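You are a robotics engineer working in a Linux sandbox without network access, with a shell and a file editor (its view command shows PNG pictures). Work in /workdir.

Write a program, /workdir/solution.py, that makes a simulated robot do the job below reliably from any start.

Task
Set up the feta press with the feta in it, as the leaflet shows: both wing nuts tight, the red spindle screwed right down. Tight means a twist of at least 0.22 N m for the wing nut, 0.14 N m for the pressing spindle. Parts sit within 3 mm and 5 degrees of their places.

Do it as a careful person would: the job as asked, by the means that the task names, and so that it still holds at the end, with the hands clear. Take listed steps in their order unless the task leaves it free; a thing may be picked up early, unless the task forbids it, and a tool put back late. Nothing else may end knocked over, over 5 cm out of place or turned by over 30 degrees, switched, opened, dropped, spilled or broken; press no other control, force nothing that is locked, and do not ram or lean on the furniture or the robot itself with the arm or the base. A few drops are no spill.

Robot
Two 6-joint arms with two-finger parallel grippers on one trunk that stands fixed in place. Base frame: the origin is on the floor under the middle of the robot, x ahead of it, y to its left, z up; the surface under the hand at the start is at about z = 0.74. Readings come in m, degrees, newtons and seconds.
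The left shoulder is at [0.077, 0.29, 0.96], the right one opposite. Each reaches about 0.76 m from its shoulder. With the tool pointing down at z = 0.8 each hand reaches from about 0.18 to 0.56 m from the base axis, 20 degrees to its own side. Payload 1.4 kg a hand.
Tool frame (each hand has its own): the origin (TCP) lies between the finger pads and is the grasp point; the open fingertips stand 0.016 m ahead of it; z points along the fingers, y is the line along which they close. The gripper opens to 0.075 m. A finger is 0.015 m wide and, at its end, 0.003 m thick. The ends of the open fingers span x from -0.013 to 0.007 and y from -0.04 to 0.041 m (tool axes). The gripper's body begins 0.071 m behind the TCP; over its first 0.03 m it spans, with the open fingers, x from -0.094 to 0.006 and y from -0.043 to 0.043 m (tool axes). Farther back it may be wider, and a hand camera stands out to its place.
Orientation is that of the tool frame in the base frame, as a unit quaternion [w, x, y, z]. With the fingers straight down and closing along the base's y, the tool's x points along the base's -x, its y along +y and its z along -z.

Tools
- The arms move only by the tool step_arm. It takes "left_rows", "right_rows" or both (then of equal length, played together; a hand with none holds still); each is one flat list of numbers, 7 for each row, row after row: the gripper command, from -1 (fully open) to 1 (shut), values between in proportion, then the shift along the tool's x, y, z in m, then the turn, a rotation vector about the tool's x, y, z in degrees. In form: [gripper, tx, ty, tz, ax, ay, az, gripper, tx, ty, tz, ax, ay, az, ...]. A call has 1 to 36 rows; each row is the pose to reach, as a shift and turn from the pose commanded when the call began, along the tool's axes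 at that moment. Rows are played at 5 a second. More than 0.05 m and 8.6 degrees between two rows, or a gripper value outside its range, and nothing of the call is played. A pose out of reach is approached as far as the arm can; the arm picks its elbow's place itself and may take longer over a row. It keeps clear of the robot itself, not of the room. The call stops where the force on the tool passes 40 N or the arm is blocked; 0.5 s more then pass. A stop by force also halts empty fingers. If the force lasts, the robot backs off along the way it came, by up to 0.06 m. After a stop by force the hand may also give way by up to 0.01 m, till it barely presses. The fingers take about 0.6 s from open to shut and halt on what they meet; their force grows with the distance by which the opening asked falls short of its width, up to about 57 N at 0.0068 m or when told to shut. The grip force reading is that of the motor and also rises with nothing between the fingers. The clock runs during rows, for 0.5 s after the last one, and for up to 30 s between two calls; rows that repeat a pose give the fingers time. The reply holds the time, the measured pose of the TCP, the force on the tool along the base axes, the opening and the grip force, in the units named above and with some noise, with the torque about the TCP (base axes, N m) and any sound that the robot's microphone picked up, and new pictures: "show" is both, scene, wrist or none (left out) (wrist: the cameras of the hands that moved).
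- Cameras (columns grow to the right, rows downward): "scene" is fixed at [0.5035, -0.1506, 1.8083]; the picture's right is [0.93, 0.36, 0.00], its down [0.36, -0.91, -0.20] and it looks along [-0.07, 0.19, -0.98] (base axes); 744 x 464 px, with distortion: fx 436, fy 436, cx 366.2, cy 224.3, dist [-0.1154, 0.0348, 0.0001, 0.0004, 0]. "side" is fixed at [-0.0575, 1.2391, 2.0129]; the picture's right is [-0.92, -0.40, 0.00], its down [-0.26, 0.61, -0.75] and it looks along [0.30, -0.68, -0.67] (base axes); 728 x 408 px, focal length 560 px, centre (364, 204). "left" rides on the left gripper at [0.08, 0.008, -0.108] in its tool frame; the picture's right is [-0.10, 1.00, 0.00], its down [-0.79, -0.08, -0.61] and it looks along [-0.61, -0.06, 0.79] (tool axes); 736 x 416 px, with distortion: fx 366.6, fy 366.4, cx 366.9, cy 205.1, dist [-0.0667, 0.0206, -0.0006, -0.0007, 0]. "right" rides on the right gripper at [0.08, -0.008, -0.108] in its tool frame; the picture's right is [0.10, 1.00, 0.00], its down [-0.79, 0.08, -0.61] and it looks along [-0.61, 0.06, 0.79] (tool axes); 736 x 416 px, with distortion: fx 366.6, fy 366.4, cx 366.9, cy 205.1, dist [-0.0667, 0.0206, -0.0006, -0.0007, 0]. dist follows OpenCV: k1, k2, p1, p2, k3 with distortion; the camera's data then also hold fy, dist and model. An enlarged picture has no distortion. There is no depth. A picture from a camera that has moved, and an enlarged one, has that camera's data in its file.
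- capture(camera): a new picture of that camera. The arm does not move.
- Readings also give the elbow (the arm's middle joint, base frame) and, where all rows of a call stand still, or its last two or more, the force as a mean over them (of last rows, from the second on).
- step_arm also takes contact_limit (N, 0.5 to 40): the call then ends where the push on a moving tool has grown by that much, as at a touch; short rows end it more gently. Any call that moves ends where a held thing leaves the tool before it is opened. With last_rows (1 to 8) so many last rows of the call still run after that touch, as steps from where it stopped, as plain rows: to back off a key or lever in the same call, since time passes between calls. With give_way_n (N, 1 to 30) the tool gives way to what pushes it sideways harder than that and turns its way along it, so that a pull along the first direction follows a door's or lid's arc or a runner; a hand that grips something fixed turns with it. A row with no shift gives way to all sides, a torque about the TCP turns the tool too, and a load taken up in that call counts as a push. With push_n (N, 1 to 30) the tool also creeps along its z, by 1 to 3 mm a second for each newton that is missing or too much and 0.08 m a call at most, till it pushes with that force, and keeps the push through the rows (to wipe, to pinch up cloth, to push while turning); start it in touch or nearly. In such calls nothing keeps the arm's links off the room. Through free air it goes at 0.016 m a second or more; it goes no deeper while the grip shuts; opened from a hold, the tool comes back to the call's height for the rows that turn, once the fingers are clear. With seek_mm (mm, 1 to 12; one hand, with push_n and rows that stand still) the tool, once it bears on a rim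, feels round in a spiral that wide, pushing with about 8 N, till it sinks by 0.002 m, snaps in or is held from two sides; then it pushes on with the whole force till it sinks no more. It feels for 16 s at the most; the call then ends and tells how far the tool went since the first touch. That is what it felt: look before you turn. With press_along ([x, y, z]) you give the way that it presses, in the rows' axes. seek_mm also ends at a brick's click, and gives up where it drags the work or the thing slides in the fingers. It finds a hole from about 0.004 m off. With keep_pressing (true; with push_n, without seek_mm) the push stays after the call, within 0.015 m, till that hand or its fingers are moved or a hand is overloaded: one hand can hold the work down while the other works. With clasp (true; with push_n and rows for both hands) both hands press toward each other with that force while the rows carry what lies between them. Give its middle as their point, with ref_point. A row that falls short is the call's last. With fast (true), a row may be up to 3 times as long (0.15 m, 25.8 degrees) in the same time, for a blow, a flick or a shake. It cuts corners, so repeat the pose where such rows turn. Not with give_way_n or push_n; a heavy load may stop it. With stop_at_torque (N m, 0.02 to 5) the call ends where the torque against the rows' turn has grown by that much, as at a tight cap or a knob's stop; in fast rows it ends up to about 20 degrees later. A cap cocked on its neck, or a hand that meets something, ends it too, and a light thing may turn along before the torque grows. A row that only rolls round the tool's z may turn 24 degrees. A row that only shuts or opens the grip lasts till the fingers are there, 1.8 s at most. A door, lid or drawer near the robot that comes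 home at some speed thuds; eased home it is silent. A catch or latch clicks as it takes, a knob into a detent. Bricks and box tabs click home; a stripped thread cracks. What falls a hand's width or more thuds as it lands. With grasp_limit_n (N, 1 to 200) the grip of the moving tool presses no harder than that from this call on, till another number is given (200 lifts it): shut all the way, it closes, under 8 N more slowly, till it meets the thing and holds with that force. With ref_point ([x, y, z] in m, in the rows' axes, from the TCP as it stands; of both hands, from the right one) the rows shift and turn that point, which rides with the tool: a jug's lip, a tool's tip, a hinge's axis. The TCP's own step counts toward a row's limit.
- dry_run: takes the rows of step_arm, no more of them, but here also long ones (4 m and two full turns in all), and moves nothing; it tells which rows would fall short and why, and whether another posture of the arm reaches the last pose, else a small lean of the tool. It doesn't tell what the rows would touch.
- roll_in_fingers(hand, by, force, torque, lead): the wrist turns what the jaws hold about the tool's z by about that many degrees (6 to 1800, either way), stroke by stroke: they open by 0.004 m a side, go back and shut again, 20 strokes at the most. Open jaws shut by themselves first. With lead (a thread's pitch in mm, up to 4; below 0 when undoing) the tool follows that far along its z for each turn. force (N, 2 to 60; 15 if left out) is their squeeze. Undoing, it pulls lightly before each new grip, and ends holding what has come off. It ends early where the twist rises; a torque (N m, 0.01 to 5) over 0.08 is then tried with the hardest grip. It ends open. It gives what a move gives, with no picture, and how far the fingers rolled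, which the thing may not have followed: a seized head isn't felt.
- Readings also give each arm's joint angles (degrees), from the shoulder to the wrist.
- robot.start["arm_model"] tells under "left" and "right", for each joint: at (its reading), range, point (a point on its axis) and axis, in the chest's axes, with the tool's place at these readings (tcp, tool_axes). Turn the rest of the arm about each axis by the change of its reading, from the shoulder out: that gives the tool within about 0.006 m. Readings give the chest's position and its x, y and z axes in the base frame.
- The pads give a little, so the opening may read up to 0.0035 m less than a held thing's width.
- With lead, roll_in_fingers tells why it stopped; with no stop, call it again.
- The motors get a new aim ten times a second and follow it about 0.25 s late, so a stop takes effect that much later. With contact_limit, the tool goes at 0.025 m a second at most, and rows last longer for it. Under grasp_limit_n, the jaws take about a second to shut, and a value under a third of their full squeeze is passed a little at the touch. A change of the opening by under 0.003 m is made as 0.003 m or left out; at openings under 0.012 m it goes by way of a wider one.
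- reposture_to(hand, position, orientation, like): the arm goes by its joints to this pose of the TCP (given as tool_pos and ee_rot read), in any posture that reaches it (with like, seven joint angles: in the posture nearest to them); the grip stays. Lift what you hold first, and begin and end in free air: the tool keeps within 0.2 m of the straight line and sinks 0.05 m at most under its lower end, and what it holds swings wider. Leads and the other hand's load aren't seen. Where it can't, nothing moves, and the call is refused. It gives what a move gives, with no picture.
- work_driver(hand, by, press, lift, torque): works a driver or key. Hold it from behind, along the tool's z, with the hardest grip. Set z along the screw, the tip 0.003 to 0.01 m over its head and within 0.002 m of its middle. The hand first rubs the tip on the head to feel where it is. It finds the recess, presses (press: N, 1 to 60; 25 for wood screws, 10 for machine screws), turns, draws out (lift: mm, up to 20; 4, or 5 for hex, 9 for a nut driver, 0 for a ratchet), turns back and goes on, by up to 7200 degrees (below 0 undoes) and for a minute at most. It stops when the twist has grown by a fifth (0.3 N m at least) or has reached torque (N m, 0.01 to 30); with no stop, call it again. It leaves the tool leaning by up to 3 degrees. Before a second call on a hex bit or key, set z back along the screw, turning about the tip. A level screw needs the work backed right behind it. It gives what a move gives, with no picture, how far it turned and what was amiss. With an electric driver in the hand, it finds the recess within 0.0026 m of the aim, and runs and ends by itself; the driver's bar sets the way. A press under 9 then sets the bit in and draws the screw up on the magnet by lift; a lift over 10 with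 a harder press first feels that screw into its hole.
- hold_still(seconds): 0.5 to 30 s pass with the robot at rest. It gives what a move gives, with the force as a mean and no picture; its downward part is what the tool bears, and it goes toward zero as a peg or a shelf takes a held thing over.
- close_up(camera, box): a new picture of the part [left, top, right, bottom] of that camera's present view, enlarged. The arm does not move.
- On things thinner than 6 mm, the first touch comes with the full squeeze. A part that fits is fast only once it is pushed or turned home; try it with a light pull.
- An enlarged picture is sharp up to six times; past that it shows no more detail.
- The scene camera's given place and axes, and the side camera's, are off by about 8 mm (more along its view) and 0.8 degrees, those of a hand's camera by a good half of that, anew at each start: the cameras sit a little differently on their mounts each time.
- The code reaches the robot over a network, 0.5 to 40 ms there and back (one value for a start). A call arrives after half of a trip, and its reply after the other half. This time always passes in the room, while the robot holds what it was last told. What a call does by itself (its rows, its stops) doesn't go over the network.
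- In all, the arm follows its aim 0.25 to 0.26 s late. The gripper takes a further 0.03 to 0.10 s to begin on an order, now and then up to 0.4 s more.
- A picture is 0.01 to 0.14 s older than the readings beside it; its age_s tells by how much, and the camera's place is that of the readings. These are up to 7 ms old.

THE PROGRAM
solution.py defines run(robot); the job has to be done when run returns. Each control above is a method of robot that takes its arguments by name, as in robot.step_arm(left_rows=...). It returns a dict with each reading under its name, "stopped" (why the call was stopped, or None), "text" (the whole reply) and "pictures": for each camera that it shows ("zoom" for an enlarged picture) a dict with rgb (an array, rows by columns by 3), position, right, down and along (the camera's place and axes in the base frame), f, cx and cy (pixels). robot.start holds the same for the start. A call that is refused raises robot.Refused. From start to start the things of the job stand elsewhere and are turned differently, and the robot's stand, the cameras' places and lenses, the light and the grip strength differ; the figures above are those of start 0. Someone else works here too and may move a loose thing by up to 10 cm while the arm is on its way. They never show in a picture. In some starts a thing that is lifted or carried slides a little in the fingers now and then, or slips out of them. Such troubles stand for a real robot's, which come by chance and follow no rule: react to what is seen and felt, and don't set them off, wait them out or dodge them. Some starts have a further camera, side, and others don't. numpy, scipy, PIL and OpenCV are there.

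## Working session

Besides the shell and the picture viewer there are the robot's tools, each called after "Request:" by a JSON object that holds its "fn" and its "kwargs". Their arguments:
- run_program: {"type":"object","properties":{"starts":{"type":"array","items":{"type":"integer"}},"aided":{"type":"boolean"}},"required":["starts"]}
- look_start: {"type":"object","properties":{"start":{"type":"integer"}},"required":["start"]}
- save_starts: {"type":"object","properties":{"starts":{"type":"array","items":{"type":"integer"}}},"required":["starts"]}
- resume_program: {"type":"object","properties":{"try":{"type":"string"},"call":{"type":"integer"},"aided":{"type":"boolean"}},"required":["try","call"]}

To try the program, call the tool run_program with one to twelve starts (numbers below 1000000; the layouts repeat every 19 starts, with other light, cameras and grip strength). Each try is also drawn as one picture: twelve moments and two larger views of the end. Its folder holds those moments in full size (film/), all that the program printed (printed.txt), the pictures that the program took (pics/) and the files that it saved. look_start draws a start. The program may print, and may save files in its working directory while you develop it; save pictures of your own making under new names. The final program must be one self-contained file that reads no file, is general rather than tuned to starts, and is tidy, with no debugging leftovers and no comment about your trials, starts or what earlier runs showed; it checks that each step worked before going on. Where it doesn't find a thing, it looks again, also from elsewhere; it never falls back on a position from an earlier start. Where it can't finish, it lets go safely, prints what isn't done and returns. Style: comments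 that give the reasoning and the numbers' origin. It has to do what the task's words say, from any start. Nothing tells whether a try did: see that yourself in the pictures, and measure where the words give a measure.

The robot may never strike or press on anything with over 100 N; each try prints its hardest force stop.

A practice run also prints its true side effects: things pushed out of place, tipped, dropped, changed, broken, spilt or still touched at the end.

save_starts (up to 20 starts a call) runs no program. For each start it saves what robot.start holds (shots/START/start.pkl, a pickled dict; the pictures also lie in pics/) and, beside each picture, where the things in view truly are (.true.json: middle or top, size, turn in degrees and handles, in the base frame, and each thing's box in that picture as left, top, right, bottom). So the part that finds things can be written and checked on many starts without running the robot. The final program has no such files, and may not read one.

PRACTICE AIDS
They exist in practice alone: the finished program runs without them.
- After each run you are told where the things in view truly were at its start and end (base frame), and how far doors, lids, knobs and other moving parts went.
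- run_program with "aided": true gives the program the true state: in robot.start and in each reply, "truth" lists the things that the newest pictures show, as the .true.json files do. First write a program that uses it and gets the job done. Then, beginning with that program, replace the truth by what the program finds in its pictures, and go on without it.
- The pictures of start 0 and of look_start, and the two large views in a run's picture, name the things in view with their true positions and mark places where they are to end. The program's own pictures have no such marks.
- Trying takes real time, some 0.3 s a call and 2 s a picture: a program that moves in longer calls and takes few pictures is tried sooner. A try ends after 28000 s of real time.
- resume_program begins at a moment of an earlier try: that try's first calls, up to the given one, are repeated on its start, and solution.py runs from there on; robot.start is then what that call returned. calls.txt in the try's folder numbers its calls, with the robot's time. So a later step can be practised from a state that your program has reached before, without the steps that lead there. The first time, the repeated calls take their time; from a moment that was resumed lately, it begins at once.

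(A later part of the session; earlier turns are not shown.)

```bash
cd /workdir; cat dev/src/p30* dev/src/p40*
```

```text
# --------------------------------------------------------------------------------------
# Pictures, and fitting a shape's pose to the edges and colours in one
# --------------------------------------------------------------------------------------
# Ranges of hue (degrees), saturation and brightness, wide enough for any of the cameras' casts.
COLOURS = {
    "blue": (198, 230, 0.25, 1, 0.1, 1), "red": (-12, 19, 0.38, 1, 0.1, 1), "brown": (8, 28, 0.2, 0.68, 0.1, 0.75),
    "wood": (26, 39, 0.24, 0.6, 0.3, 1), "yellow": (37, 56, 0.35, 1, 0.2, 1), "brass": (35, 75, 0.36, 1, 0.1, 1),
    "green": (90, 170, 0.14, 1, 0.2, 1), "black": (-60, 300, 0, 0.35, 0, 0.33), "cream": (28, 110, 0, 0.3, 0.4, 1),
    "white": (-60, 300, 0, 0.17, 0.45, 1), "steel": (-60, 300, 0, 0.22, 0.25, 1),
}
PALE = ("cream", "white", "steel")  # the table has these colours too, so they don't mark an outline
BINS = 8  # directions of edges


class Picture:
    def __init__(self, shot):
        self.rgb = shot["rgb"]
        self.told = pose(shot["position"], Rotation.from_matrix(np.c_[shot["right"], shot["down"], shot["along"]]).as_matrix())
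        self.f = np.array([shot["f"], shot.get("fy", shot["f"])])
        self.centre = np.array([shot["cx"], shot["cy"]]) - 0.5  # counted from the first pixel's middle
        self.dist = shot.get("dist")
        self.size = np.array(self.rgb.shape[1::-1])
        self.fine = cv2.GaussianBlur(self.rgb.astype("f4"), (0, 0), 0.8)
        self._maps = {}

    def project(self, points):
        """Pixels of points given in the camera's axes."""
        x = points[..., :2] / np.maximum(points[..., 2:], 1e-3)
        if self.dist is not None:
            r2 = np.minimum(x[..., :1] ** 2 + x[..., 1:] ** 2, 2.5)
            x = x * (1 + r2 * (self.dist[0] + r2 * self.dist[1])).astype(x.dtype)
        return x * self.f.astype(x.dtype) + self.centre.astype(x.dtype)

    def shows(self, points, border=4):
        u = self.project(points)
        return (points[..., 2] > 0.03) & (u > border).all(-1) & (u < self.size - 1 - border).all(-1)

    def tint(self, colour, stride=1):
        """How well each pixel fits the colour, 0 to 1, in a map with every stride-th pixel."""
        if (colour, stride) not in self._maps:
            if stride > 1:
                fit = cv2.GaussianBlur(self.tint(colour), (0, 0), stride / 1.5)[::stride, ::stride]
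            else:
                if "hsv" not in self._maps:
                    hue, sat, val = cv2.split(cv2.cvtColor(self.fine / 255, cv2.COLOR_RGB2HSV))
                    self._maps["hsv"] = np.where(hue > 300, hue - 360, hue), sat, val
                limits = np.reshape(COLOURS[colour], (3, 2)).tolist()
                beyond = [np.maximum(low - v, v - high) / soft for v, (low, high), soft in zip(self._maps["hsv"], limits, (4, 0.08, 0.08))]
                fit = np.clip(1 - np.maximum.reduce(beyond), 0, 1)
            self._maps[colour, stride] = np.ascontiguousarray(fit)
        return self._maps[colour, stride]

    def edges(self, stride):
        """For each direction, how clear an edge lies within about a stride of each stride-th pixel."""
        if stride not in self._maps:
            if 0 not in self._maps:
                gx, gy = cv2.Sobel(self.fine, -1, 1, 0, scale=1 / 8), cv2.Sobel(self.fine, -1, 0, 1, scale=1 / 8)
                xx, yy, xy = (cv2.blur(cv2.transform(a * b, np.ones((1, 3))), (3, 3)) for a, b in [(gx, gx), (gy, gy), (gx, gy)])
                power = np.hypot(xx - yy, 2 * xy) + 1e-6
                clear, cos, sin = power / (power + 12), (xx - yy) / power, 2 * xy / power
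                self._maps[0] = [clear * np.clip((cos * float(np.cos(a)) + sin * float(np.sin(a)) - 0.55) / 0.35, 0, 1)
                                 for a in np.arange(BINS) * 2 * np.pi / BINS]
            reach = np.ones((stride // 2 * 2 + 1,) * 2, "u1")
            self._maps[stride] = np.array([cv2.GaussianBlur(cv2.dilate(m, reach)[::stride, ::stride], (0, 0), 0.8) for m in self._maps[0]])
        return self._maps[stride]


class Sight:
    """What a camera at C would see of a shape at T. blockers: (shape, pose, margin) of what may hide it."""

    def __init__(self, picture, C, shape, T, blockers=()):
        self.picture, self.C, self.shape = picture, C, shape
        eye = apply(inv(T), C[:3, 3])
        towards = unit(eye - shape.at)
        facing1, facing2 = np.sum(towards * shape.n1, 1), np.sum(towards * shape.n2, 1)
        outline = (facing1 > 0) != (facing2 > 0)
        edge = np.flatnonzero(outline | shape.sharp & (facing1 > 0.05) & (facing2 > 0.05))
        skin = np.flatnonzero((np.sum(unit(eye - shape.skin) * shape.skin_normal, 1) > 0.3) & shape.skin_tinted)
        skin = skin[::len(skin) // 150 + 1]
        points = np.vstack([shape.at[edge], shape.skin[skin]])
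        seen = ~shape.hides(eye, points, -0.15 * MM)
        whole = seen[:len(edge)].sum()
        seen &= picture.shows(apply(inv(C) @ T, points))
        # What a thing rests on must not hide its foot, so the rays end a little short.
        short = apply(T, points + 4 * MM * unit(eye - points))
        for other, at, margin in blockers:
            back = inv(at)
            seen[seen] = ~other.hides(apply(back, C[:3, 3]), apply(back, short[seen]), margin)
        self.edge, self.skin = edge[seen[:len(edge)]], skin[seen[len(edge):]]
        self.outline = outline[self.edge] & (np.array(shape.colours, object)[shape.piece[self.edge]] == shape.colour)
        self.share = len(self.edge) / max(whole, 1)
        if len(self.edge):
            self.place(T)

    def place(self, T):
        """Pixels and outward normals of the edge samples, and how a nudge of T moves them."""
        self.T, shape, C, i = T, self.shape, self.C, self.edge
        points = apply(inv(C) @ T, shape.at[i])
        self.pixels = self.picture.project(points)
        slide = (self.picture.project(points[:, None] + 1e-5 * C[:3, :3]) - self.pixels[:, None]) / 1e-5
        arms = shape.at[i] @ T[:3, :3].T
        self.moves = np.concatenate([slide, np.cross(arms[:, :, None], slide, axis=1)], 1)
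        along = unit(np.einsum("nk,nkj->nj", shape.along[i] @ T[:3, :3].T, slide))
        normals = np.c_[-along[:, 1], along[:, 0]]
        out = np.einsum("nk,nkj,nj->n", (shape.n1[i] + shape.n2[i]) @ T[:3, :3].T, slide, normals)
        self.normals = normals * np.where(out < 0, -1, 1)[:, None]

    def rate(self, nudges, stride, most=120):
        """A quick score, about 0 to 1, for each of many nudges of the pose."""
        picture, shape, T = self.picture, self.shape, self.T
        k = np.arange(0, len(self.edge), len(self.edge) // most + 1)
        skin = self.skin[::len(self.skin) // (most // 3) + 1]
        local = np.vstack([shape.at[self.edge[k]], shape.skin[skin]]).astype("f4")
        turns = self.C[:3, :3].T @ Rotation.from_rotvec(nudges[:, 3:]).as_matrix() @ T[:3, :3]
        shifts = (T[:3, 3] + nudges[:, :3] - self.C[:3, 3]) @ self.C[:3, :3]
        u = picture.project(local @ turns.transpose(0, 2, 1).astype("f4") + shifts[:, None].astype("f4")) / stride
        edges = picture.edges(stride)
        height, width = edges.shape[1:]

        def index(v):
            v = (v + 0.5).astype("i4")
            return np.clip(v[..., 1], 0, height - 1) * width + np.clip(v[..., 0], 0, width - 1)

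        normals = self.normals[k]
        bins = np.round(np.arctan2(normals[:, 1], normals[:, 0]) / np.pi * BINS).astype("i4") % BINS
        score = edges.take(index(u[:, :len(k)]) + bins * (height * width)).mean(1)
        tint = picture.tint(shape.colour, stride)
        if len(skin):
            score += 0.5 * tint.take(index(u[:, len(k):])).mean(1)
        rim = np.flatnonzero(self.outline[k])
        if len(rim) and shape.colour not in PALE:
            score -= 0.3 * tint.take(index(u[:, rim] + (1 + 2 / stride) * normals[rim].astype("f4"))).mean(1)
        return score / 1.5

    def peaks(self, reach):
        """The clearest edges within reach pixels across each sample: their offsets and their weights."""
        steps = np.arange(-reach - 2, reach + 3)
        along = self.normals[:, ::-1] * [1, -1]

        def read(image, offsets, aside=0.0):
            where = (self.pixels + aside * along)[:, None] + offsets[..., None] * self.normals[:, None]
            return cv2.remap(image, where.astype("f4"), None, cv2.INTER_LINEAR, borderMode=cv2.BORDER_REPLICATE)

        profile = sum(read(self.picture.fine, steps, aside) for aside in (-1.5, 0, 1.5)) / 3
        slope = np.linalg.norm(profile[:, 2:] - profile[:, :-2], axis=2) / 2
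        before, at, after = slope[:, :-2], slope[:, 1:-1], slope[:, 2:]
        offsets = steps[2:-2] + np.clip(0.5 * (before - after) / np.minimum(before - 2 * at + after, -1e-6), -1, 1)
        weights = np.where((at > before) & (at >= after), at ** 2 / (at ** 2 + 12), 0)
        if self.shape.colour not in PALE:  # an outline has the thing's colour on its inner side
            inside = read(self.picture.tint(self.shape.colour), offsets - 2)
            weights = weights * np.where(self.outline[:, None], 0.35 + 0.65 * inside, 1)
        return offsets, weights

    def tinted(self):
        """The share of the visible surface that has the thing's colour."""
        if not len(self.skin):
            return 1.0
        u = self.picture.project(apply(inv(self.C) @ self.T, self.shape.skin[self.skin]))
        u = np.clip(np.round(u).astype(int), 0, self.picture.size - 1)
        return float(self.picture.tint(self.shape.colour)[u[:, 1], u[:, 0]].mean())


def match(offsets, weights, spread):
    """For each sample, the offset of the edge that probably is its own, and how probably it has one."""
    w = weights * np.exp(-0.5 * np.minimum((offsets / spread) ** 2, 50))
    w = w / (w.sum(1, keepdims=True) + 0.15)
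    sure = w.sum(1)
    return (w * offsets).sum(1) / (sure + 1e-9), sure


def search(sight, cov, keep=3):
    """The few best-scoring nudges within the covariance: random trials that close in on their best."""
    rng = np.random.default_rng(0)
    root = np.linalg.cholesky(cov)
    moves = np.einsum("nkj,kl->njl", sight.moves, root).reshape(-1, 6)
    power, axes = np.linalg.eigh(moves.T @ moves / len(sight.edge))
    pixels, root = np.sqrt(np.maximum(power, 1e-6)), root @ axes  # pixels per sigma along each axis
    if pixels.max() < 1.5:
        return np.zeros((1, 6))
    stride = 2 ** int(np.clip(np.round(np.log2(pixels.max() / 4)), 1, 4))
    trials = rng.normal(size=(2500, 6)) * 1.4 * np.minimum(pixels / stride, 1)
    while True:
        score = sight.rate(trials @ root.T, stride) - 0.004 * np.sum(trials ** 2, 1)
        best = []
        for _ in range(keep if stride <= 2 else 8):
            best.append(trials[score.argmax()])
            score[np.linalg.norm((trials - best[-1]) * pixels, axis=1) < 2 * stride] = -9
        best = np.array(best)
        if stride <= 2:
            break
        trials = np.repeat(best, 200, 0) + rng.normal(size=(1600, 6)) * np.minimum(0.5 * stride / pixels, 0.7)
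        stride //= 2
    for spread in (1.5, 0.8):
        trials = best[:, None] + rng.normal(size=(keep, 200, 6)) * np.minimum(spread / pixels, 0.6)
        score = sight.rate(trials.reshape(-1, 6) @ root.T, 2).reshape(keep, -1) - 0.004 * np.sum(trials ** 2, 2)
        best = trials[np.arange(keep), score.argmax(1)]
    return best[score.max(1) > score.max() - 0.08] @ root.T


class Fit:
    """The pose near T, within the covariance of nudges, at which a shape best fits a picture."""

    def __init__(self, picture, C, shape, T, cov, blockers=()):
        self.T, self.score, self.support, self.tint, self.sight = T, -9.0, 0.0, 0.0, Sight(picture, C, shape, T, blockers)
        self.in_view = len(self.sight.edge) >= 20 and self.sight.share > 0.1
        if not self.in_view:
            return
        prior = np.linalg.inv(cov)
        for d in search(self.sight, cov):
            for spreads in [(3, 2), (1.5, 1), (1, 0.8)]:
                sight = Sight(picture, C, shape, nudge(T, d), blockers)
                if len(sight.edge) < 15:
                    break
                offsets, weights = sight.peaks(int(2 * spreads[0]) + 1)
                J, step = np.einsum("nkj,nj->nk", sight.moves, sight.normals), np.zeros(6)
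                # Samples less than 8 pixels apart share their errors.
                scale = np.median(np.linalg.norm(sight.moves[:, :3], axis=(1, 2))) / np.sqrt(2)  # pixels per metre
                worth = min(1.0, scale * shape.step / 8)
                for spread in np.repeat(spreads, 3):
                    miss, sure = match(offsets - (J @ step)[:, None], weights, spread)
                    w = sure * worth / spread ** 2
                    info = J.T @ (J * w[:, None])
                    step = step + np.linalg.solve(info + prior, J.T @ (w * miss) - prior @ (d + step))
                d = gap(T, nudge(sight.T, step))
            else:
                sight.place(nudge(T, d))
                support, tint, surprise = float(sure.mean()), sight.tinted(), float(d @ prior @ d)
                score = support + 0.4 * tint - 0.003 * surprise
                if score > self.score:
                    self.T, self.sight, self.score, self.support, self.tint = sight.T, sight, score, support, tint
                    # Shading and the shape's own errors don't average out: a fit is worth about 14
                    # independent samples, each good to 0.4 pixels and 0.25 mm.
                    trust = min(1.0, 14 / (worth * sure.sum() + 1e-9)) * spread ** 2 / (0.4 ** 2 + (0.25 * MM * scale) ** 2)
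                    self.info, self.pull = trust * info, trust * (info + prior) @ d


# --------------------------------------------------------------------------------------
# The arms. Joints: swing, shoulder, elbow, wrist pitch, wrist yaw, roll; lengths from arm_model.
# --------------------------------------------------------------------------------------
HIP = {"left": np.array([0.06, 0.3, 0.96]), "right": np.array([0.06, -0.3, 0.96])}  # swing axis at shoulder height
SHOULDER, UPPER, FORE, CRANK, WRIST = 0.02, 0.264, 0.2522, 13.76, 0.0738
TCP = np.array([0.0443, 0, 0.1665])  # from the wrist yaw joint, in the tool's axes
# A little inside the joints' ranges; past these values of elbow and pitch the controller leans the tool.
LOWEST, HIGHEST = np.array([-140, -60, 36, -80, -80, -116]), np.array([140, 110, 168, 83, 80, 116])


def forward(hand, q):
    """The tool's pose at joint angles q, and each joint's point and axis."""
    swing, shoulder, elbow, pitch, yaw, roll = q * DEG
    out, aside = np.array([np.cos(swing), np.sin(swing), 0]), np.array([-np.sin(swing), np.cos(swing), 0])
    leans = [shoulder, shoulder + elbow - CRANK * DEG, shoulder + elbow + pitch, shoulder + elbow + pitch + np.pi / 2]
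    upper, fore, wrist, across = np.sin(leans)[:, None] * out + np.cos(leans)[:, None] * Z
    points = np.cumsum([HIP[hand], SHOULDER * out, UPPER * upper, FORE * fore, WRIST * wrist, 0 * Z], 0)
    z, y = np.cos(yaw) * wrist + np.sin(yaw) * aside, np.cos(yaw) * aside - np.sin(yaw) * wrist
    R = np.array([np.cos(roll) * across + np.sin(roll) * y, np.cos(roll) * y - np.sin(roll) * across, z]).T
    return pose(points[5] + R @ TCP, R), points, np.array([Z, aside, aside, aside, -across, z])


def joints(hand, T):
    """Joint angles for one tool pose or an array of them; out of reach, the elbow's is below its range."""
    x, z = T[..., :3, 0], T[..., :3, 2]
    w = T[..., :3, 3] - T[..., :3, :3] @ TCP - HIP[hand]
    swing = np.arctan2(w[..., 1], w[..., 0])
    cos, sin = np.cos(swing), np.sin(swing)
    yaw = np.arcsin(np.clip(z[..., 1] * cos - z[..., 0] * sin, -1, 1))
    lean = np.arctan2(z[..., 0] * cos + z[..., 1] * sin, z[..., 2]) % (2 * np.pi)
    across = np.stack([np.cos(lean) * cos, np.cos(lean) * sin, -np.sin(lean)], -1)
    roll = np.arctan2(-np.sum(across * T[..., :3, 1], -1), np.sum(across * x, -1))
    u = np.hypot(w[..., 0], w[..., 1]) - SHOULDER - WRIST * np.sin(lean)
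    v = w[..., 2] - WRIST * np.cos(lean)
    far = np.hypot(u, v)
    shoulder = np.arctan2(u, v) - np.arccos(np.clip((UPPER ** 2 + far ** 2 - FORE ** 2) / (2 * UPPER * far), -1, 1))
    elbow = np.arccos(np.clip((far ** 2 - UPPER ** 2 - FORE ** 2) / (2 * UPPER * FORE), -1, 1)) + CRANK * DEG
    return np.stack([swing, shoulder, elbow, lean - shoulder - elbow, yaw, roll], -1) / DEG


def leeway(q):
    """Degrees to the nearest joint limit."""
    return np.minimum(q - LOWEST, HIGHEST - q).min(-1)


def weight_torques(T, points, axes):
    """Rough torques (N m) of the arm's own weight on its joints, which its sag goes with."""
    middles = np.vstack([(points[1:4] + points[2:5]) / 2, points[4], apply(T, np.array([-0.04, 0, -0.09]))])
    weights = 9.8 * np.array([1.2, 1.0, 0.45, 0.4, 0.7])
    return np.array([axes[j] @ np.cross(weights[k:] @ (middles[k:] - points[j]), -Z) for j, k in enumerate([0, 0, 1, 2, 3, 4])])


def about(p):
    """Takes a small motion (shift, turn about the origin) to the same motion as (shift, turn about p)."""
    A = np.eye(6)
    A[:3, 3:] = -skew(p)
    return A


def turned(R):
    return np.kron(np.eye(2), R)


def spread(mm, degrees):
    """A covariance of nudges; one figure or three for each half."""
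    return np.diag(np.r_[np.ones(3) * mm * MM, np.ones(3) * degrees * DEG] ** 2)


# --------------------------------------------------------------------------------------
# One Kalman filter over the poses of all things and cameras and over the arms' errors
# --------------------------------------------------------------------------------------
class Thing:
    """Something with a pose on a parent: None (the room), another Thing or an Arm."""

    def __init__(self, world, kind, local, cov, parent=None):
        self.kind, self.shape, self.local, self.parent = kind, SHAPES.get(kind), local, parent
        self.index = world.grow(cov, self)

    @property
    def T(self):
        return self.local if self.parent is None else self.parent.T @ self.local

    def slopes(self, n):
        """How the filter's n unknowns move this thing."""
        J = np.zeros((6, n)) if self.parent is None else self.parent.slopes(n)
        J[:, self.index] = about(-self.T[:3, 3]) @ turned(np.eye(3) if self.parent is None else self.parent.T[:3, :3])
        return J

    def correct(self, d):
        self.local = nudge(self.local, d)


class Arm:
    """The true tool pose is the read one with: an offset in each joint, a sag of each joint by its
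    torque, a shift of the whole arm, a small rest that is new in each posture, and the play in the
    swing joint's gears, by which it lags behind its motor."""
    REST = np.r_[np.full(3, 0.7 * MM), np.full(3, 0.25 * DEG), 0.05 * DEG]
    PLAY = 0.12  # degrees to either side, as the hand's camera shows after moves to and fro

    def __init__(self, world, hand, reply):
        self.hand, self.world, self.parent = hand, world, None
        self.grip, self.held, self.pinch, self.asked = -1.0, None, 0.0, None  # pinch: the opening with which it took hold
        self.errors, self.lag = np.r_[np.zeros(6), np.array([0, 0, 0, 0.4, 0, 0]) * DEG, np.zeros(10)], 0.0
        sigmas = np.r_[np.array([1, 1, 1, 3, 2, 3, 0, 0.2, 0.2, 0.4, 0.4, 0.2]) * DEG, [0.008] * 3, self.REST]
        self.index = world.grow(np.diag(sigmas ** 2), self)
        self.read = None
        self.note(reply)
        self.camera = Thing(world, hand, inv(self.read) @ Picture(reply["pictures"][hand]).told, spread(4.5, 0.35), self)

    def note(self, reply):
        w, x, y, z = reply[self.hand + "_ee_rot"]
        read = pose(reply[self.hand + "_tool_pos"], Rotation.from_quat([x, y, z, w]).as_matrix())
        q = joints(self.hand, read)
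        if self.read is not None:
            moved, swung = gap(self.read, read), q[0] - self.q[0]
            self.lag = np.clip(self.lag - swung, -self.PLAY, self.PLAY)
            keep = np.exp(-np.r_[[np.linalg.norm(moved[:3]) / 0.2 + np.linalg.norm(moved[3:]) / (60 * DEG)] * 6, abs(swung) / self.PLAY])
            rest, P = self.index[15:], self.world.P
            self.errors[15:] *= keep
            P[rest] *= keep[:, None]
            P[:, rest] *= keep
            P[rest, rest] += (1 - keep ** 2) * self.REST ** 2
        self.read, self.q = read, q
        self.width, self.squeeze = reply[self.hand + "_gripper_width"], reply[self.hand + "_gripper_force"]
        self.force = np.array(reply.get(self.hand + "_mean force", reply[self.hand + "_wrist_force"]))
        self.correct(0)

    def bent(self, q):
        """By how many degrees the joints truly stand past these readings."""
        bent = (self.errors[:6] + self.errors[6:12] * weight_torques(*forward(self.hand, q))) / DEG
        bent[0] += self.lag + self.errors[21] / DEG
        return bent

    def true(self, q):
        return nudge(shifted(forward(self.hand, q + self.bent(q))[0], self.errors[12:15]), self.errors[15:21])

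    def aim(self, T):
        """The joint readings at which the tool truly is at T. A swing of under 0.04 degrees (0.3 mm) isn't
        worth crossing the play for."""
        q = joints(self.hand, shifted(nudge(T, -self.errors[15:21]), -self.errors[12:15]))
        q = q - self.bent(q - self.bent(q))
        swing = q[0] - self.q[0]
        q[0] += self.lag + np.sign(swing) * self.PLAY if abs(swing) > 0.04 else -swing
        return q

    def aims(self, tools):
        """The same to a degree, for many poses at once."""
        return joints(self.hand, tools - np.pad(self.errors[12:15, None], ((0, 1), (3, 0)))) - self.bent(np.array([0, 30, 70, 65, 0, 0]))

    def correct(self, d):
        self.errors = self.errors + d
        self.T = self.true(self.q)

    def slopes(self, n):
        T, points, axes = forward(self.hand, self.q + self.bent(self.q))
        turns = np.c_[np.cross(points + self.errors[12:15], axes), axes].T
        J = np.zeros((6, n))
        J[:, self.index] = np.c_[turns, turns * weight_torques(T, points, axes), np.eye(6)[:, :3], about(-self.T[:3, 3]), turns[:, 0]]
        return J


class World:
    FLOOR = spread(0.1, 0.08)  # what one fit is good for at best, given the shapes' own errors

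    def __init__(self, start):
        self.P, self.members = np.zeros((0, 0)), []
        self.arms = {hand: Arm(self, hand, start) for hand in HANDS}
        self.scene = Thing(self, "scene", Picture(start["pictures"]["scene"]).told, spread((7, 7, 12), 0.6))
        self.things, self.base = [], None
        self.edge = 0.15  # x of the table's front edge; it can't be nearer than the robot's own beam

    def grow(self, cov, member):
        n = len(self.P)
        self.P = np.pad(self.P, (0, len(cov)))
        self.P[n:, n:] = cov
        self.members.append(member)
        return np.arange(n, len(self.P))

    def add(self, kind, T, cov):
        self.things.append(Thing(self, kind, T, cov))
        return self.things[-1]

    def all(self, *kinds):
        return [t for t in self.things if t.kind in kinds]

    def loosen(self, thing, cov):
        """The thing may have moved on its parent by this much (in the room's axes)."""
        R = turned(np.eye(3) if thing.parent is None else thing.parent.T[:3, :3])
        self.P[np.ix_(thing.index, thing.index)] += R.T @ cov @ R

    def reset(self, thing, T, cov, parent=None):
        """Forgets where the thing was."""
        self.P[thing.index] = self.P[:, thing.index] = 0
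        thing.parent, thing.local = parent, T if parent is None else inv(parent.T) @ T
        self.loosen(thing, cov)

    def attach(self, thing, parent, cov):
        """From now on the thing moves with this parent."""
        n, T, before = len(self.P), thing.T, thing.slopes(len(self.P))
        thing.parent, thing.local = parent, T if parent is None else inv(parent.T) @ T
        after = thing.slopes(n)
        own = after[:, thing.index].copy()
        after[:, thing.index] = 0
        F = np.eye(n)
        F[thing.index] = np.linalg.solve(own, before - after)
        self.P = F @ self.P @ F.T
        self.loosen(thing, cov)

    def relative(self, thing, other):
        """How the unknowns nudge the thing as seen from the other (or from the room)."""
        n = len(self.P)
        return about(thing.T[:3, 3]) @ (thing.slopes(n) - (0 if other is None else other.slopes(n)))

    def doubt(self, thing, other=None):
        J = self.relative(thing, other)
        return J @ self.P @ J.T + spread(0.05, 0.05)

    def learn(self, J, info, pull):
        """Takes in a measurement of J @ unknowns, given as its information and information vector."""
        gain = self.P @ J.T @ np.linalg.inv(np.eye(len(J)) + info @ J @ self.P @ J.T)
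        d = gain @ pull
        self.P = self.P - gain @ info @ J @ self.P
        self.P = (self.P + self.P.T) / 2
        for member in self.members:
            member.correct(d[member.index])

    def accept(self, thing, camera, fit):
        damp = np.linalg.inv(np.eye(6) + fit.info @ self.FLOOR)
        self.learn(self.relative(thing, camera), damp @ fit.info, damp @ fit.pull)

    def tie(self, thing, other, T, cov):
        """Takes in that the thing, as seen from the other, is at T."""
        info = np.linalg.inv(cov)
        self.learn(self.relative(thing, other), info, info @ gap(thing.T, T))

    def blockers(self, thing, camera):
        found = [(t.shape, t.T, 0.7 * MM) for t in self.things if t is not thing and t.kind not in FLAT]
        for arm in self.arms.values():
            own = arm is camera.parent
            found += [(RAIL if own and s is PALM else s, T, (0.7 if own else 4) * MM) for s, T in gripper(arm.T, arm.width)]
        return found

    def ground(self, points):
        """The height of the table or board under each point."""
        height = np.full(points.shape[:-1], TABLE)
        for board in self.all("green board", "white board"):
            height[(np.abs(apply(inv(board.T), points)[..., :2]) < board.shape.points.max(0)[:2]).all(-1)] = TABLE + BOARD
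        return height

    def settle(self, kind, T):
        """The pose, let down and tipped as it would come to rest, and by how much that is in doubt: much
        where a board's edge decides it, or for the bar, which its cradles hold 10 mm above the board."""
        shape = SHAPES[kind]
        if kind in ON_TABLE + ("bar",):
            return shifted(T, (TABLE + (BOARD + 10 * MM) * (kind == "bar") - T[2, 3]) * Z), spread((0, 0, 4 * (kind == "bar")), 0)
        middle, arms = apply(T, shape.middle), (shape.cloud - shape.middle) @ T[:3, :3].T
        arms = arms[arms[:, 2] < arms[:, 2].min() + 4 * MM]
        ground = self.ground(middle + arms)
        tips = np.array(list(itertools.product(np.arange(-20, 21, 2), repeat=2)) if np.ptp(ground) else [(0, 0)]) * DEG
        heights = (ground - arms[:, 2] * np.cos(np.linalg.norm(tips, axis=1))[:, None] - np.sin(tips) @ (arms[:, [1, 0]] * [1, -1]).T).max(1)
        best = np.argmin(heights + 1e-3 * np.linalg.norm(tips, axis=1))
        R = Rotation.from_rotvec(np.r_[tips[best], 0]).as_matrix() @ T[:3, :3]
        doubtful = tips[best].any() or np.ptp(self.ground(middle + ring(8 * MM, 0, n=4)))
        return pose(np.r_[middle[:2], heights[best]] - R @ shape.middle, R), spread((0, 0, 1.5), (3, 3, 0)) * bool(doubtful)
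```

```bash
cd /workdir; cat dev/src/p50* dev/src/p60*
```

```text
# --------------------------------------------------------------------------------------
# Finding things anywhere on the table
# --------------------------------------------------------------------------------------
UPRIGHT, ON_SIDE, ON_END, UPSIDE_DOWN = np.eye(3), rot(X, 90), rot(Y, 90), rot(X, 180)
# How a thing may rest, likeliest first, each with the turn about the vertical after which it looks the same (0: any).
RESTS = {kind: [(UPRIGHT, 180)] for kind in SHAPES} | {
    "nut": [(ON_SIDE, 360), (UPRIGHT, 180)], "spindle": [(ON_SIDE, 360), (UPRIGHT, 60)], "tube": [(UPRIGHT, 0)], "holder": [(UPRIGHT, 0)]}
# The least share of its edges, and of its surface in its colour, for a fit to count as the thing.
CONVINCING = {"tray": (0.55, 0.0), "feta": (0.45, 0.6), "nut": (0.45, 0.45), "white board": (0.3, 0.7), "leaflet": (0.3, 0.4)}
WORKPLACE = 0.15, 0.76, -0.5, 0.72  # x and y of all that the arms can reach on the table


def level(T, kind):
    """T, set straight into the nearest way of resting."""
    rest = max((rest for rest, _ in RESTS[kind]), key=lambda rest: rest[2] @ T[2, :3])
    R = Rotation.align_vectors([Z], [T[:3, :3] @ rest[2]])[0].as_matrix() @ T[:3, :3]
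    return pose(apply(T, SHAPES[kind].middle) - R @ SHAPES[kind].middle, R)


def convincing(kind, fit, extra=0.0):
    support, tint = CONVINCING.get(kind, (0.5, 0.55))
    return fit.support >= support + extra and fit.tint >= tint


def mosaic(shots):
    """Enlarged pictures of one camera, joined into one."""
    tiles = [Picture(shot) for shot in shots]
    f = tiles[0].f[0]
    corners = np.array([(np.array([0 * t.size, t.size]) - t.centre) * f / t.f for t in tiles])
    low = np.floor(corners.min((0, 1)))
    width, height = np.ceil(corners.max((0, 1)) - low).astype(int)
    total, weight = np.zeros((height, width, 3), "f4"), np.zeros((height, width), "f4")
    for t in tiles:
        M = np.c_[np.diag(f / t.f), -t.centre * f / t.f - low]
        fade = np.outer(*[np.minimum(np.arange(n), np.arange(n)[::-1]).clip(0, 40) for n in t.size[::-1]]).astype("f4")
        total += cv2.warpAffine(t.rgb * fade[..., None], M, (width, height))
        weight += cv2.warpAffine(fade, M, (width, height))
    rgb = np.where(weight[..., None] > 0, total / np.maximum(weight, 1e-6)[..., None], 150).astype("u1")
    return Picture(dict(shots[0], rgb=rgb, cx=0.5 - low[0], cy=0.5 - low[1]))


def find_edge(picture, C, before):
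    """x of the table's front edge: the nearest line along y, short of x = before, that is darker on its near side."""
    xs, ys = np.arange(0.1, before, MM), np.arange(-0.35, 0.6, 4 * MM)
    points = np.stack(np.broadcast_arrays(xs[:, None], ys, TABLE), -1)
    grey = cv2.remap(picture.fine, picture.project(apply(inv(C), points)).astype("f4"), None, cv2.INTER_LINEAR).mean(2)
    rise = cv2.dilate(grey[4:] - grey[:-4], np.ones((7, 1)))  # the camera's error may slant the line
    clear = np.clip(rise / 15, 0, 1).mean(1)
    found = np.flatnonzero(clear > max(0.75, clear.max() - 0.1))
    return xs[found[-1]] - 3 * MM if len(found) else None


def scan(world, picture, camera, kind, area, rests=None, height=None):
    """Fits of the kind, best first, with their middle in the area (x from, x to, y from, y to). They rest
    on the table or a board, or at the given height."""
    shape, C = SHAPES[kind], camera.T
    middle = np.array([np.mean(area[:2]), np.mean(area[2:]), TABLE])
    far = np.linalg.norm(C[:3, 3] - middle)
    stride = 2 ** int(np.clip(np.round(np.log2(min(shape.radius / 9, 7 * MM) * picture.f[0] / far)), 1, 4))
    step = stride * far / picture.f[0]
    places = np.stack(np.broadcast_arrays(np.arange(*area[:2], step)[:, None], np.arange(*area[2:], step), TABLE), -1).reshape(-1, 3)
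    if kind not in ON_TABLE:
        places[:, 2] = height or world.ground(places) + (10 * MM if kind == "bar" else 0)
    places = places[picture.shows(apply(inv(C), places))]
    if shape.colour not in PALE:  # only where its colour is
        u = np.round(picture.project(apply(inv(C), places + min(shape.middle[2], 0.02) * Z)) / stride).astype(int)
        tint = cv2.dilate(cv2.erode(picture.tint(shape.colour, stride), np.ones((2, 2))), np.ones((int(min(shape.radius, 0.04) / step) * 2 + 1,) * 2))
        places = places[tint[np.clip(u[:, 1], 0, len(tint) - 1), np.clip(u[:, 0], 0, tint.shape[1] - 1)] > 0.5]
    for other in world.things:
        if other.kind not in FLAT + ("holder",) and not kind.endswith("board"):
            at, corners = apply(inv(other.T), places), other.shape.points
            places = places[(np.abs(at - other.shape.middle) > np.ptp(corners, axis=0) / 2 + np.abs(other.T[2, :3]) * 0.03).any(1)]
    tiles = np.floor(places[:, :2] / (0.25 * far))
    trials = []
    for rest, period in rests or RESTS[kind]:
        laid = shape.points @ rest.T
        foot = np.r_[(laid.max(0) + laid.min(0))[:2] / 2, laid[:, 2].min()]
        turn = 2 * step / np.linalg.norm((laid - foot)[:, :2], axis=1).max() / DEG
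        yaws = np.arange(-30, 30, turn) if kind == "leaflet" else np.linspace(0, period, int(period / turn) + 1, endpoint=False)
        for tile, yaw in itertools.product(np.unique(tiles, axis=0), yaws):
            here = places[(tiles == tile).all(1)]
            T = pose(here.mean(0), rot(Z, yaw)) @ pose(-foot, rest)
            sight = Sight(picture, C, shape, T)
            if len(sight.edge) >= 20:
                nudges = np.c_[here - here.mean(0), 0 * here]
                nudges = nudges[np.argsort(-sight.rate(nudges, stride, 30))[:40]]
                trials += [(score, nudge(T, d)) for score, d in zip(sight.rate(nudges, stride), nudges)]
    trials.sort(key=lambda trial: -trial[0])
    chosen, fits = [], []
    for score, T in trials[:3000]:
        if len(chosen) == 10 or score < 0.6 * trials[0][0]:
            break
        if all(np.linalg.norm(apply(T, shape.middle) - apply(A, shape.middle)) > 3 * step or np.trace(A[:3, :3].T @ T[:3, :3]) < 2.6 for A in chosen):
            chosen.append(T)
    blockers = world.blockers(None, camera)
    for T in chosen:
        T, doubt = (T, 0) if height else world.settle(kind, T)
        cov = spread((step / MM, step / MM, 1), (1, 1, step / shape.radius / DEG)) + 2 * doubt
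        fits.append(Fit(picture, C, shape, T, cov, blockers))
    return sorted(fits, key=lambda fit: -fit.score)


# --------------------------------------------------------------------------------------
# Room for the gripper: a map of heights, widened by three margins
# --------------------------------------------------------------------------------------
MARGINS = np.array([1.5, 4.5, 9]) * MM  # for fingertips, fingers and everything farther back
PROBES = np.vstack([FINGERS[1].cloud, FINGERS[-1].cloud, PALM.cloud]).astype("f4")
PROBE_SIDE = np.repeat([1, -1, 0], [len(FINGERS[1].cloud), len(FINGERS[-1].cloud), len(PALM.cloud)]).astype("f4")
PROBE_LEVEL = np.digitize(-PROBES[:, 2], [5 * MM, 35 * MM])
# The robot's own shoulder beam, arm bases and mast.
TRUNK = Shape([(block((-76, 168), (-440, 440), (810, 852)), "black"), (cylinder(50, 850, 1500), "black")] +
              [(cylinder(65, 850, 1000, (60, y)), "black") for y in (-300, 300)], step=200)


class Relief:
    CORNER, CELL, CELLS = np.array([-0.05, -0.7]), 1.5 * MM, (700, 1000)

    def __init__(self, world, without=()):
        self.height = np.full(self.CELLS, TABLE, "f4")
        self.add(TRUNK, np.eye(4))
        for thing in world.things:
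            if thing not in without and not isinstance(thing.parent, Arm):
                self.add(thing.shape, thing.T)
        discs = [cv2.getStructuringElement(cv2.MORPH_ELLIPSE, (2 * round(m / self.CELL) + 1,) * 2) for m in MARGINS]
        self.widened = np.array([cv2.dilate(self.height, disc) + m for disc, m in zip(discs, MARGINS)], "f4")

    def add(self, shape, T):
        for corners, planes in zip(shape.corners, shape.planes):
            corners, normals = apply(T, corners), planes[:, :3] @ T[:3, :3].T
            cells = (corners[:, :2] - self.CORNER) / self.CELL
            low, high = np.clip([cells.min(0), cells.max(0) + 2], 0, self.CELLS).astype(int)
            if (high > low).all():
                inside = np.zeros(high - low, "u1")
                cv2.fillConvexPoly(inside, cv2.convexHull(np.round((cells - low)[:, ::-1] * 16).astype("i4")), 1, shift=4)
                x, y = (self.CORNER[k] + self.CELL * np.arange(low[k], high[k]) for k in (0, 1))
                top = np.full(high - low, corners[:, 2].max())
                for n, d in zip(normals, planes[:, 3] - normals @ T[:3, 3]):
                    if n[2] > 0.3:
                        top = np.minimum(top, -(d + n[0] * x[:, None] + n[1] * y) / n[2])
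                part = self.height[low[0]:high[0], low[1]:high[1]]
                part[:] = np.where(inside, np.maximum(part, top), part)

    def cells(self, points):
        at = np.clip(((points[..., :2] - self.CORNER.astype("f4")) / self.CELL + 0.5).astype("i4"), 0, np.array(self.CELLS, "i4") - 1)
        return at[..., 0] * self.CELLS[1] + at[..., 1]

    def lack(self, points, level):
        """How far the points (last axis but one) would have to rise to be clear; below zero they are."""
        return (self.widened.take(self.cells(points) + level * self.height.size) - points[..., 2]).max(-1)

    def gripper_lack(self, tools, widths, level=PROBE_LEVEL):
        tools = tools.astype("f4")
        points = PROBES @ tools[:, :3, :3].transpose(0, 2, 1) + tools[:, None, :3, 3]
        points += (np.reshape(widths, (-1, 1)).astype("f4") / 2 * PROBE_SIDE)[..., None] * tools[:, None, :3, 1]
        return self.lack(points, level)


# --------------------------------------------------------------------------------------
# Grasps
# --------------------------------------------------------------------------------------
def around(step=15):
    return [rot(Z, a) @ X for a in range(0, 180, step)]


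# For each kind: middle of the pinch (mm), closing axis, width (mm), how far the tips go past it (mm), cost.
PINCHES = {
    "base": [((x, 0, 45), axis, 8, 6, 0) for x in (-88, 88) for axis in around()],
    "tray": [((x, y, 12), Y, 2.6, 6, abs(x) / 50) for x in (-22, 0, 22) for y in (-46, 46)] +
            [((x, y, 12), X, 2.6, 6, 0.6 + abs(y) / 50) for x in (-68.6, 68.6) for y in (-24, 0, 24)],
    "drain": [((x, y, z), X, 7.9, 6, abs(y) / 20 + (z > 18) * 0.4) for x in (-60.5, 60.5) for y in (-5, 0, 5) for z in (17, 21)],
    "mould": [((0, 0, 44), Y, 66, 8, 0)] + [((0, y, 46), Y, 3.5, 8, 0.4) for y in (-31.2, 31.2)] +
             [((x, y, 46), X, 3.5, 8, 0.8 + abs(y) / 50) for x in (-53.7, 53.7) for y in (-14, 0, 14)],
    "feta": [((0, 0, 33), Y, 55, 5, 0)],
    "plate": [((0, 0, 23), axis, 25.8, 6, 0) for axis in around()],
    "tube": [((0, 0, 75), axis, 17.8, 7, 0) for axis in around()],
    # Squeezed across its diagonal, the bar can be reached by a leaning tool, though it sits less firmly.
    "bar": [((x, 0, 9), rot(X, a) @ Y, 32 * np.cos(a * DEG) + 13.8 * np.sin(abs(a) * DEG), 6 + abs(a) / 8, abs(x) / 40 + abs(a) / 14)
            for x in (-15, 0, 15) for a in (-32, -24, -12, 0, 12, 24, 32)],
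    # By its wing tips (aslant if it has rolled onto one of them), or by its hub.
    "nut": [((0, 0, 16.5), rot(Z, a) @ X, 41.6 - abs(a) / 18, 4, 0.2 + abs(a) / 40) for a in (-18, 0, 18)] + [((0, 0, 8), Y, 17, 5, 0)],
    "spindle": [((0, 0, 56), axis, 42.3, 7, 0) for axis in around(60) @ rot(Z, 30)] +
               [((0, 0, 56), axis, 47, 7, 0.4) for axis in around(60)] + [((0, 0, 31), axis, 10.8, 7, 0.3) for axis in around(30)],
}
SQUEEZE = {"feta": 5, "base": 20, "bar": 60}  # N; the feta would keep a dent from about 7 N on
WIDE, NARROW = 14 * MM, 7 * MM  # by how much the jaws stand open beyond the pinch
BACK_OFF, LIFT, HOVER = 40 * MM, 26 * MM, 12 * MM  # LIFT clears the pegs, cradles and holder
REGRIP = 1.5  # the cost of putting a thing down on the way; leaning the tool by 50 degrees costs 1


def opened(width, by):
    """Under 12 mm the jaws would go by way of a wider opening."""
    return np.clip(width + by, 12.5 * MM, OPEN)


@functools.cache
def grasps_of(kind):
    """Tool poses in a thing's frame, each pinch from all sides and either way round; their widths and costs."""
    rows, cloud = [], SHAPES[kind].cloud
    for at, axis, width, past, cost in PINCHES[kind]:
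        for y, lean in itertools.product((axis, -np.asarray(axis)), np.arange(-105, 106, 7.5 if kind == "nut" else 15)):
            z = rot(y, lean) @ unit(-Z + y * y[2])
            T = pose(np.array(at) * MM + (past - 16) * MM * z, np.c_[np.cross(y, z), y, z])
            if all(part.depth(apply(inv(where), cloud)).max() < -(5 if part is PALM else 0.8) * MM
                   for by in (NARROW / 2, WIDE) for part, where in gripper(T, min(width * MM + by, OPEN))):
                rows.append((T, width * MM, cost))
    return [np.array(column) for column in zip(*rows)]


def moved(tools, up=0.0, back=0.0):
    tools = tools.copy()
    tools[..., :3, 3] -= back * tools[..., :3, 2]
    tools[..., 2, 3] += up
    return tools


def strain(arm, tools, rise):
    """The cost of working at these tool poses, of backing off from them and of rising by rise. A camera
    that looks far from straight down sees little of what lies under the fingers."""
    room = np.min([leeway(arm.aims(T)) for T in (tools, moved(tools, up=rise), moved(tools, back=BACK_OFF))], 0)
    lean, gaze = (np.arccos(np.clip(-tools[..., 2, :3] @ way, -1, 1)) / DEG for way in (Z, arm.camera.local[:3, 2]))
    return np.where(room > 0, np.maximum(1 - room / 12, 0) ** 2 * 1.5 + (lean / 50) ** 2 + (np.maximum(gaze - 45, 0) / 35) ** 2, np.inf)


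def way_in(relief, tools, openings):
    """By how much the gripper would have to rise to come clear along its own axis to each pose."""
    return np.max([relief.gripper_lack(moved(tools, back=back), openings) for back in (0, BACK_OFF / 2, BACK_OFF)], 0)


def take_costs(arm, relief, tools, widths, costs):
    """Adds to the costs that of taking hold at each tool pose."""
    costs = costs + strain(arm, tools, LIFT)
    k = np.flatnonzero(np.isfinite(costs))
    for by, allowed, extra in [(WIDE, 0, 0.7), (NARROW, 0, 2), (NARROW, MARGINS[0], np.inf)]:
        k = k[way_in(relief, tools[k], opened(widths[k], by)) > allowed]
        costs[k] += extra
    return costs


def put_costs(arm, relief, tools, widths, costs, seat, spare=MARGINS[0]):
    """Adds to the costs that of letting go at each tool pose, or as far above it as the seat allows."""
    costs = costs + strain(arm, tools, seat.entry + HOVER)
    k = np.flatnonzero(np.isfinite(costs))
    lack = way_in(relief, tools[k], opened(widths[k], NARROW)).clip(0)
    costs[k] += np.where(lack <= seat.fall + spare, lack / 0.02 + 2 * (lack > seat.fall), np.inf)
    return costs


class Seat:
    """Where a thing is to be let go on another (None: in the room). entry: how far above that it meets
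    what guides it; fall: from how far above that it may be let go if the fingers lack room; within:
    how far off to the side it may end; suits: adds costs for the grasps that won't do; ends: where it
    comes to rest, if it is let go tipped."""

    def __init__(self, on, local, entry=0.0, fall=0.0, within=np.inf, suits=None, ends=None):
        self.on, self.local, self.entry, self.fall, self.within, self.suits = on, local, entry, fall, within, suits
        self.ends = local if ends is None else ends

    @property
    def T(self):
        return self.local if self.on is None else self.on.T @ self.local


def free_seats(world, relief, kind, near, count):
    """Level places on and between the boards where the kind can be put down for a new grip; the
    nearer to the points near, the more of them. A nut rights itself from a tip of up to 44 degrees."""
    rng, shape = np.random.default_rng(), SHAPES[kind]
    boards = np.array([board.T[:2, 3] for board in world.all("green board", "white board")] or [near[0][:2]])
    low, high = boards.min(0) - (0.17, 0.12), boards.max(0) + (0.17, 0.12)
    low[0] = max(low[0], world.edge + 0.03)
    ways = [(rest, 0) for rest, _ in RESTS[kind][:1]] + [(UPRIGHT, tip) for tip in ([-24, -12, 12, 24] if kind == "nut" else [])]
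    seats = []
    for _ in range(40 * count):
        at = near[rng.integers(len(near))][:2] + rng.normal(size=2) * rng.uniform(0.04, 0.2)
        (rest, tip), turn = ways[rng.integers(len(ways))], rot(Z, rng.uniform(0, 360))
        points = np.r_[at, 0] + (shape.cloud - shape.middle) @ (turn @ rest).T
        heights = relief.height.take(relief.cells(np.vstack([points + 10 * MM * way for way in (X, -X, Y, -Y)])))
        if np.ptp(heights) < 2 * MM and heights[0] < TABLE + 1.5 * BOARD and ((points[:, :2] > low) & (points[:, :2] < high)).all():
            rests = pose(np.r_[at, heights.mean() - points[:, 2].min()] - turn @ rest @ shape.middle, turn @ rest)
            edge = pose(-np.sign(tip) * HUB * Y)
            seats.append(Seat(None, rests @ edge @ pose(R=rot(X, tip)) @ inv(edge), fall=2 * MM, ends=rests))
            if len(seats) == count:
                break
    return seats


def next_leg(world, thing, seats, known=()):
    """The arm, grasp and seat of the first leg of the best way to bring a thing to one of the seats.
    Where one grip can't do it well, the way leads over one or two places on the table, new or known."""
    arms, (grasps, widths, own) = list(world.arms.values()), grasps_of(thing.kind)
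    relief, holder = Relief(world, [thing]), thing.parent if thing.parent in arms else None
    if holder:
        grasps, widths, own = np.vstack([grasps, [inv(thing.local)]]), np.r_[widths, holder.width], np.r_[own, np.inf]

    def taking(T, among):
        return np.array([take_costs(arm, relief, T @ grasps, widths, np.where(ok, own, np.inf)) for arm, ok in zip(arms, among)])

    def putting(seat, among):
        return np.array([put_costs(arm, relief, seat.T @ grasps, widths, np.where(ok, 0.0, np.inf) + (seat.suits(arm, seat, grasps) if seat.suits else 0), seat)
                         for arm, ok in zip(arms, among)])

    every = np.ones((2, len(grasps)), bool)
    first, last = taking(thing.T, every & (not holder)), np.array([putting(seat, every) for seat in seats])
    if holder:
        first[arms.index(holder), -1] = 0
    totals, stops = first + last, list(seats)
    for twice in (False, True):
        if totals.min() < (2 * REGRIP + 5 if twice else REGRIP + 1.5):
            break
        places = free_seats(world, relief, thing.kind, [thing.T[:3, 3], seats[0].T[:3, 3]], 300) + list(known)
        if not places:
            break
        down = np.array([putting(place, twice | np.isfinite(first)) for place in places]) + REGRIP
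        up = np.array([taking(place.ends, twice | np.isfinite(last).any(0)) for place in places])
        onward = (up + last.min(0)).min((1, 2))
        if twice:
            onward = (up + (down + onward[:, None, None]).min(0)).min((1, 2))
        totals, stops = np.concatenate([totals, first + down + onward[:, None, None]]), stops + places
    if not np.isfinite(totals.min()):
        return None
    stop, arm, k = np.unravel_index(totals.argmin(), totals.shape)
    return arms[arm], grasps[k], widths[k], stops[stop]
```

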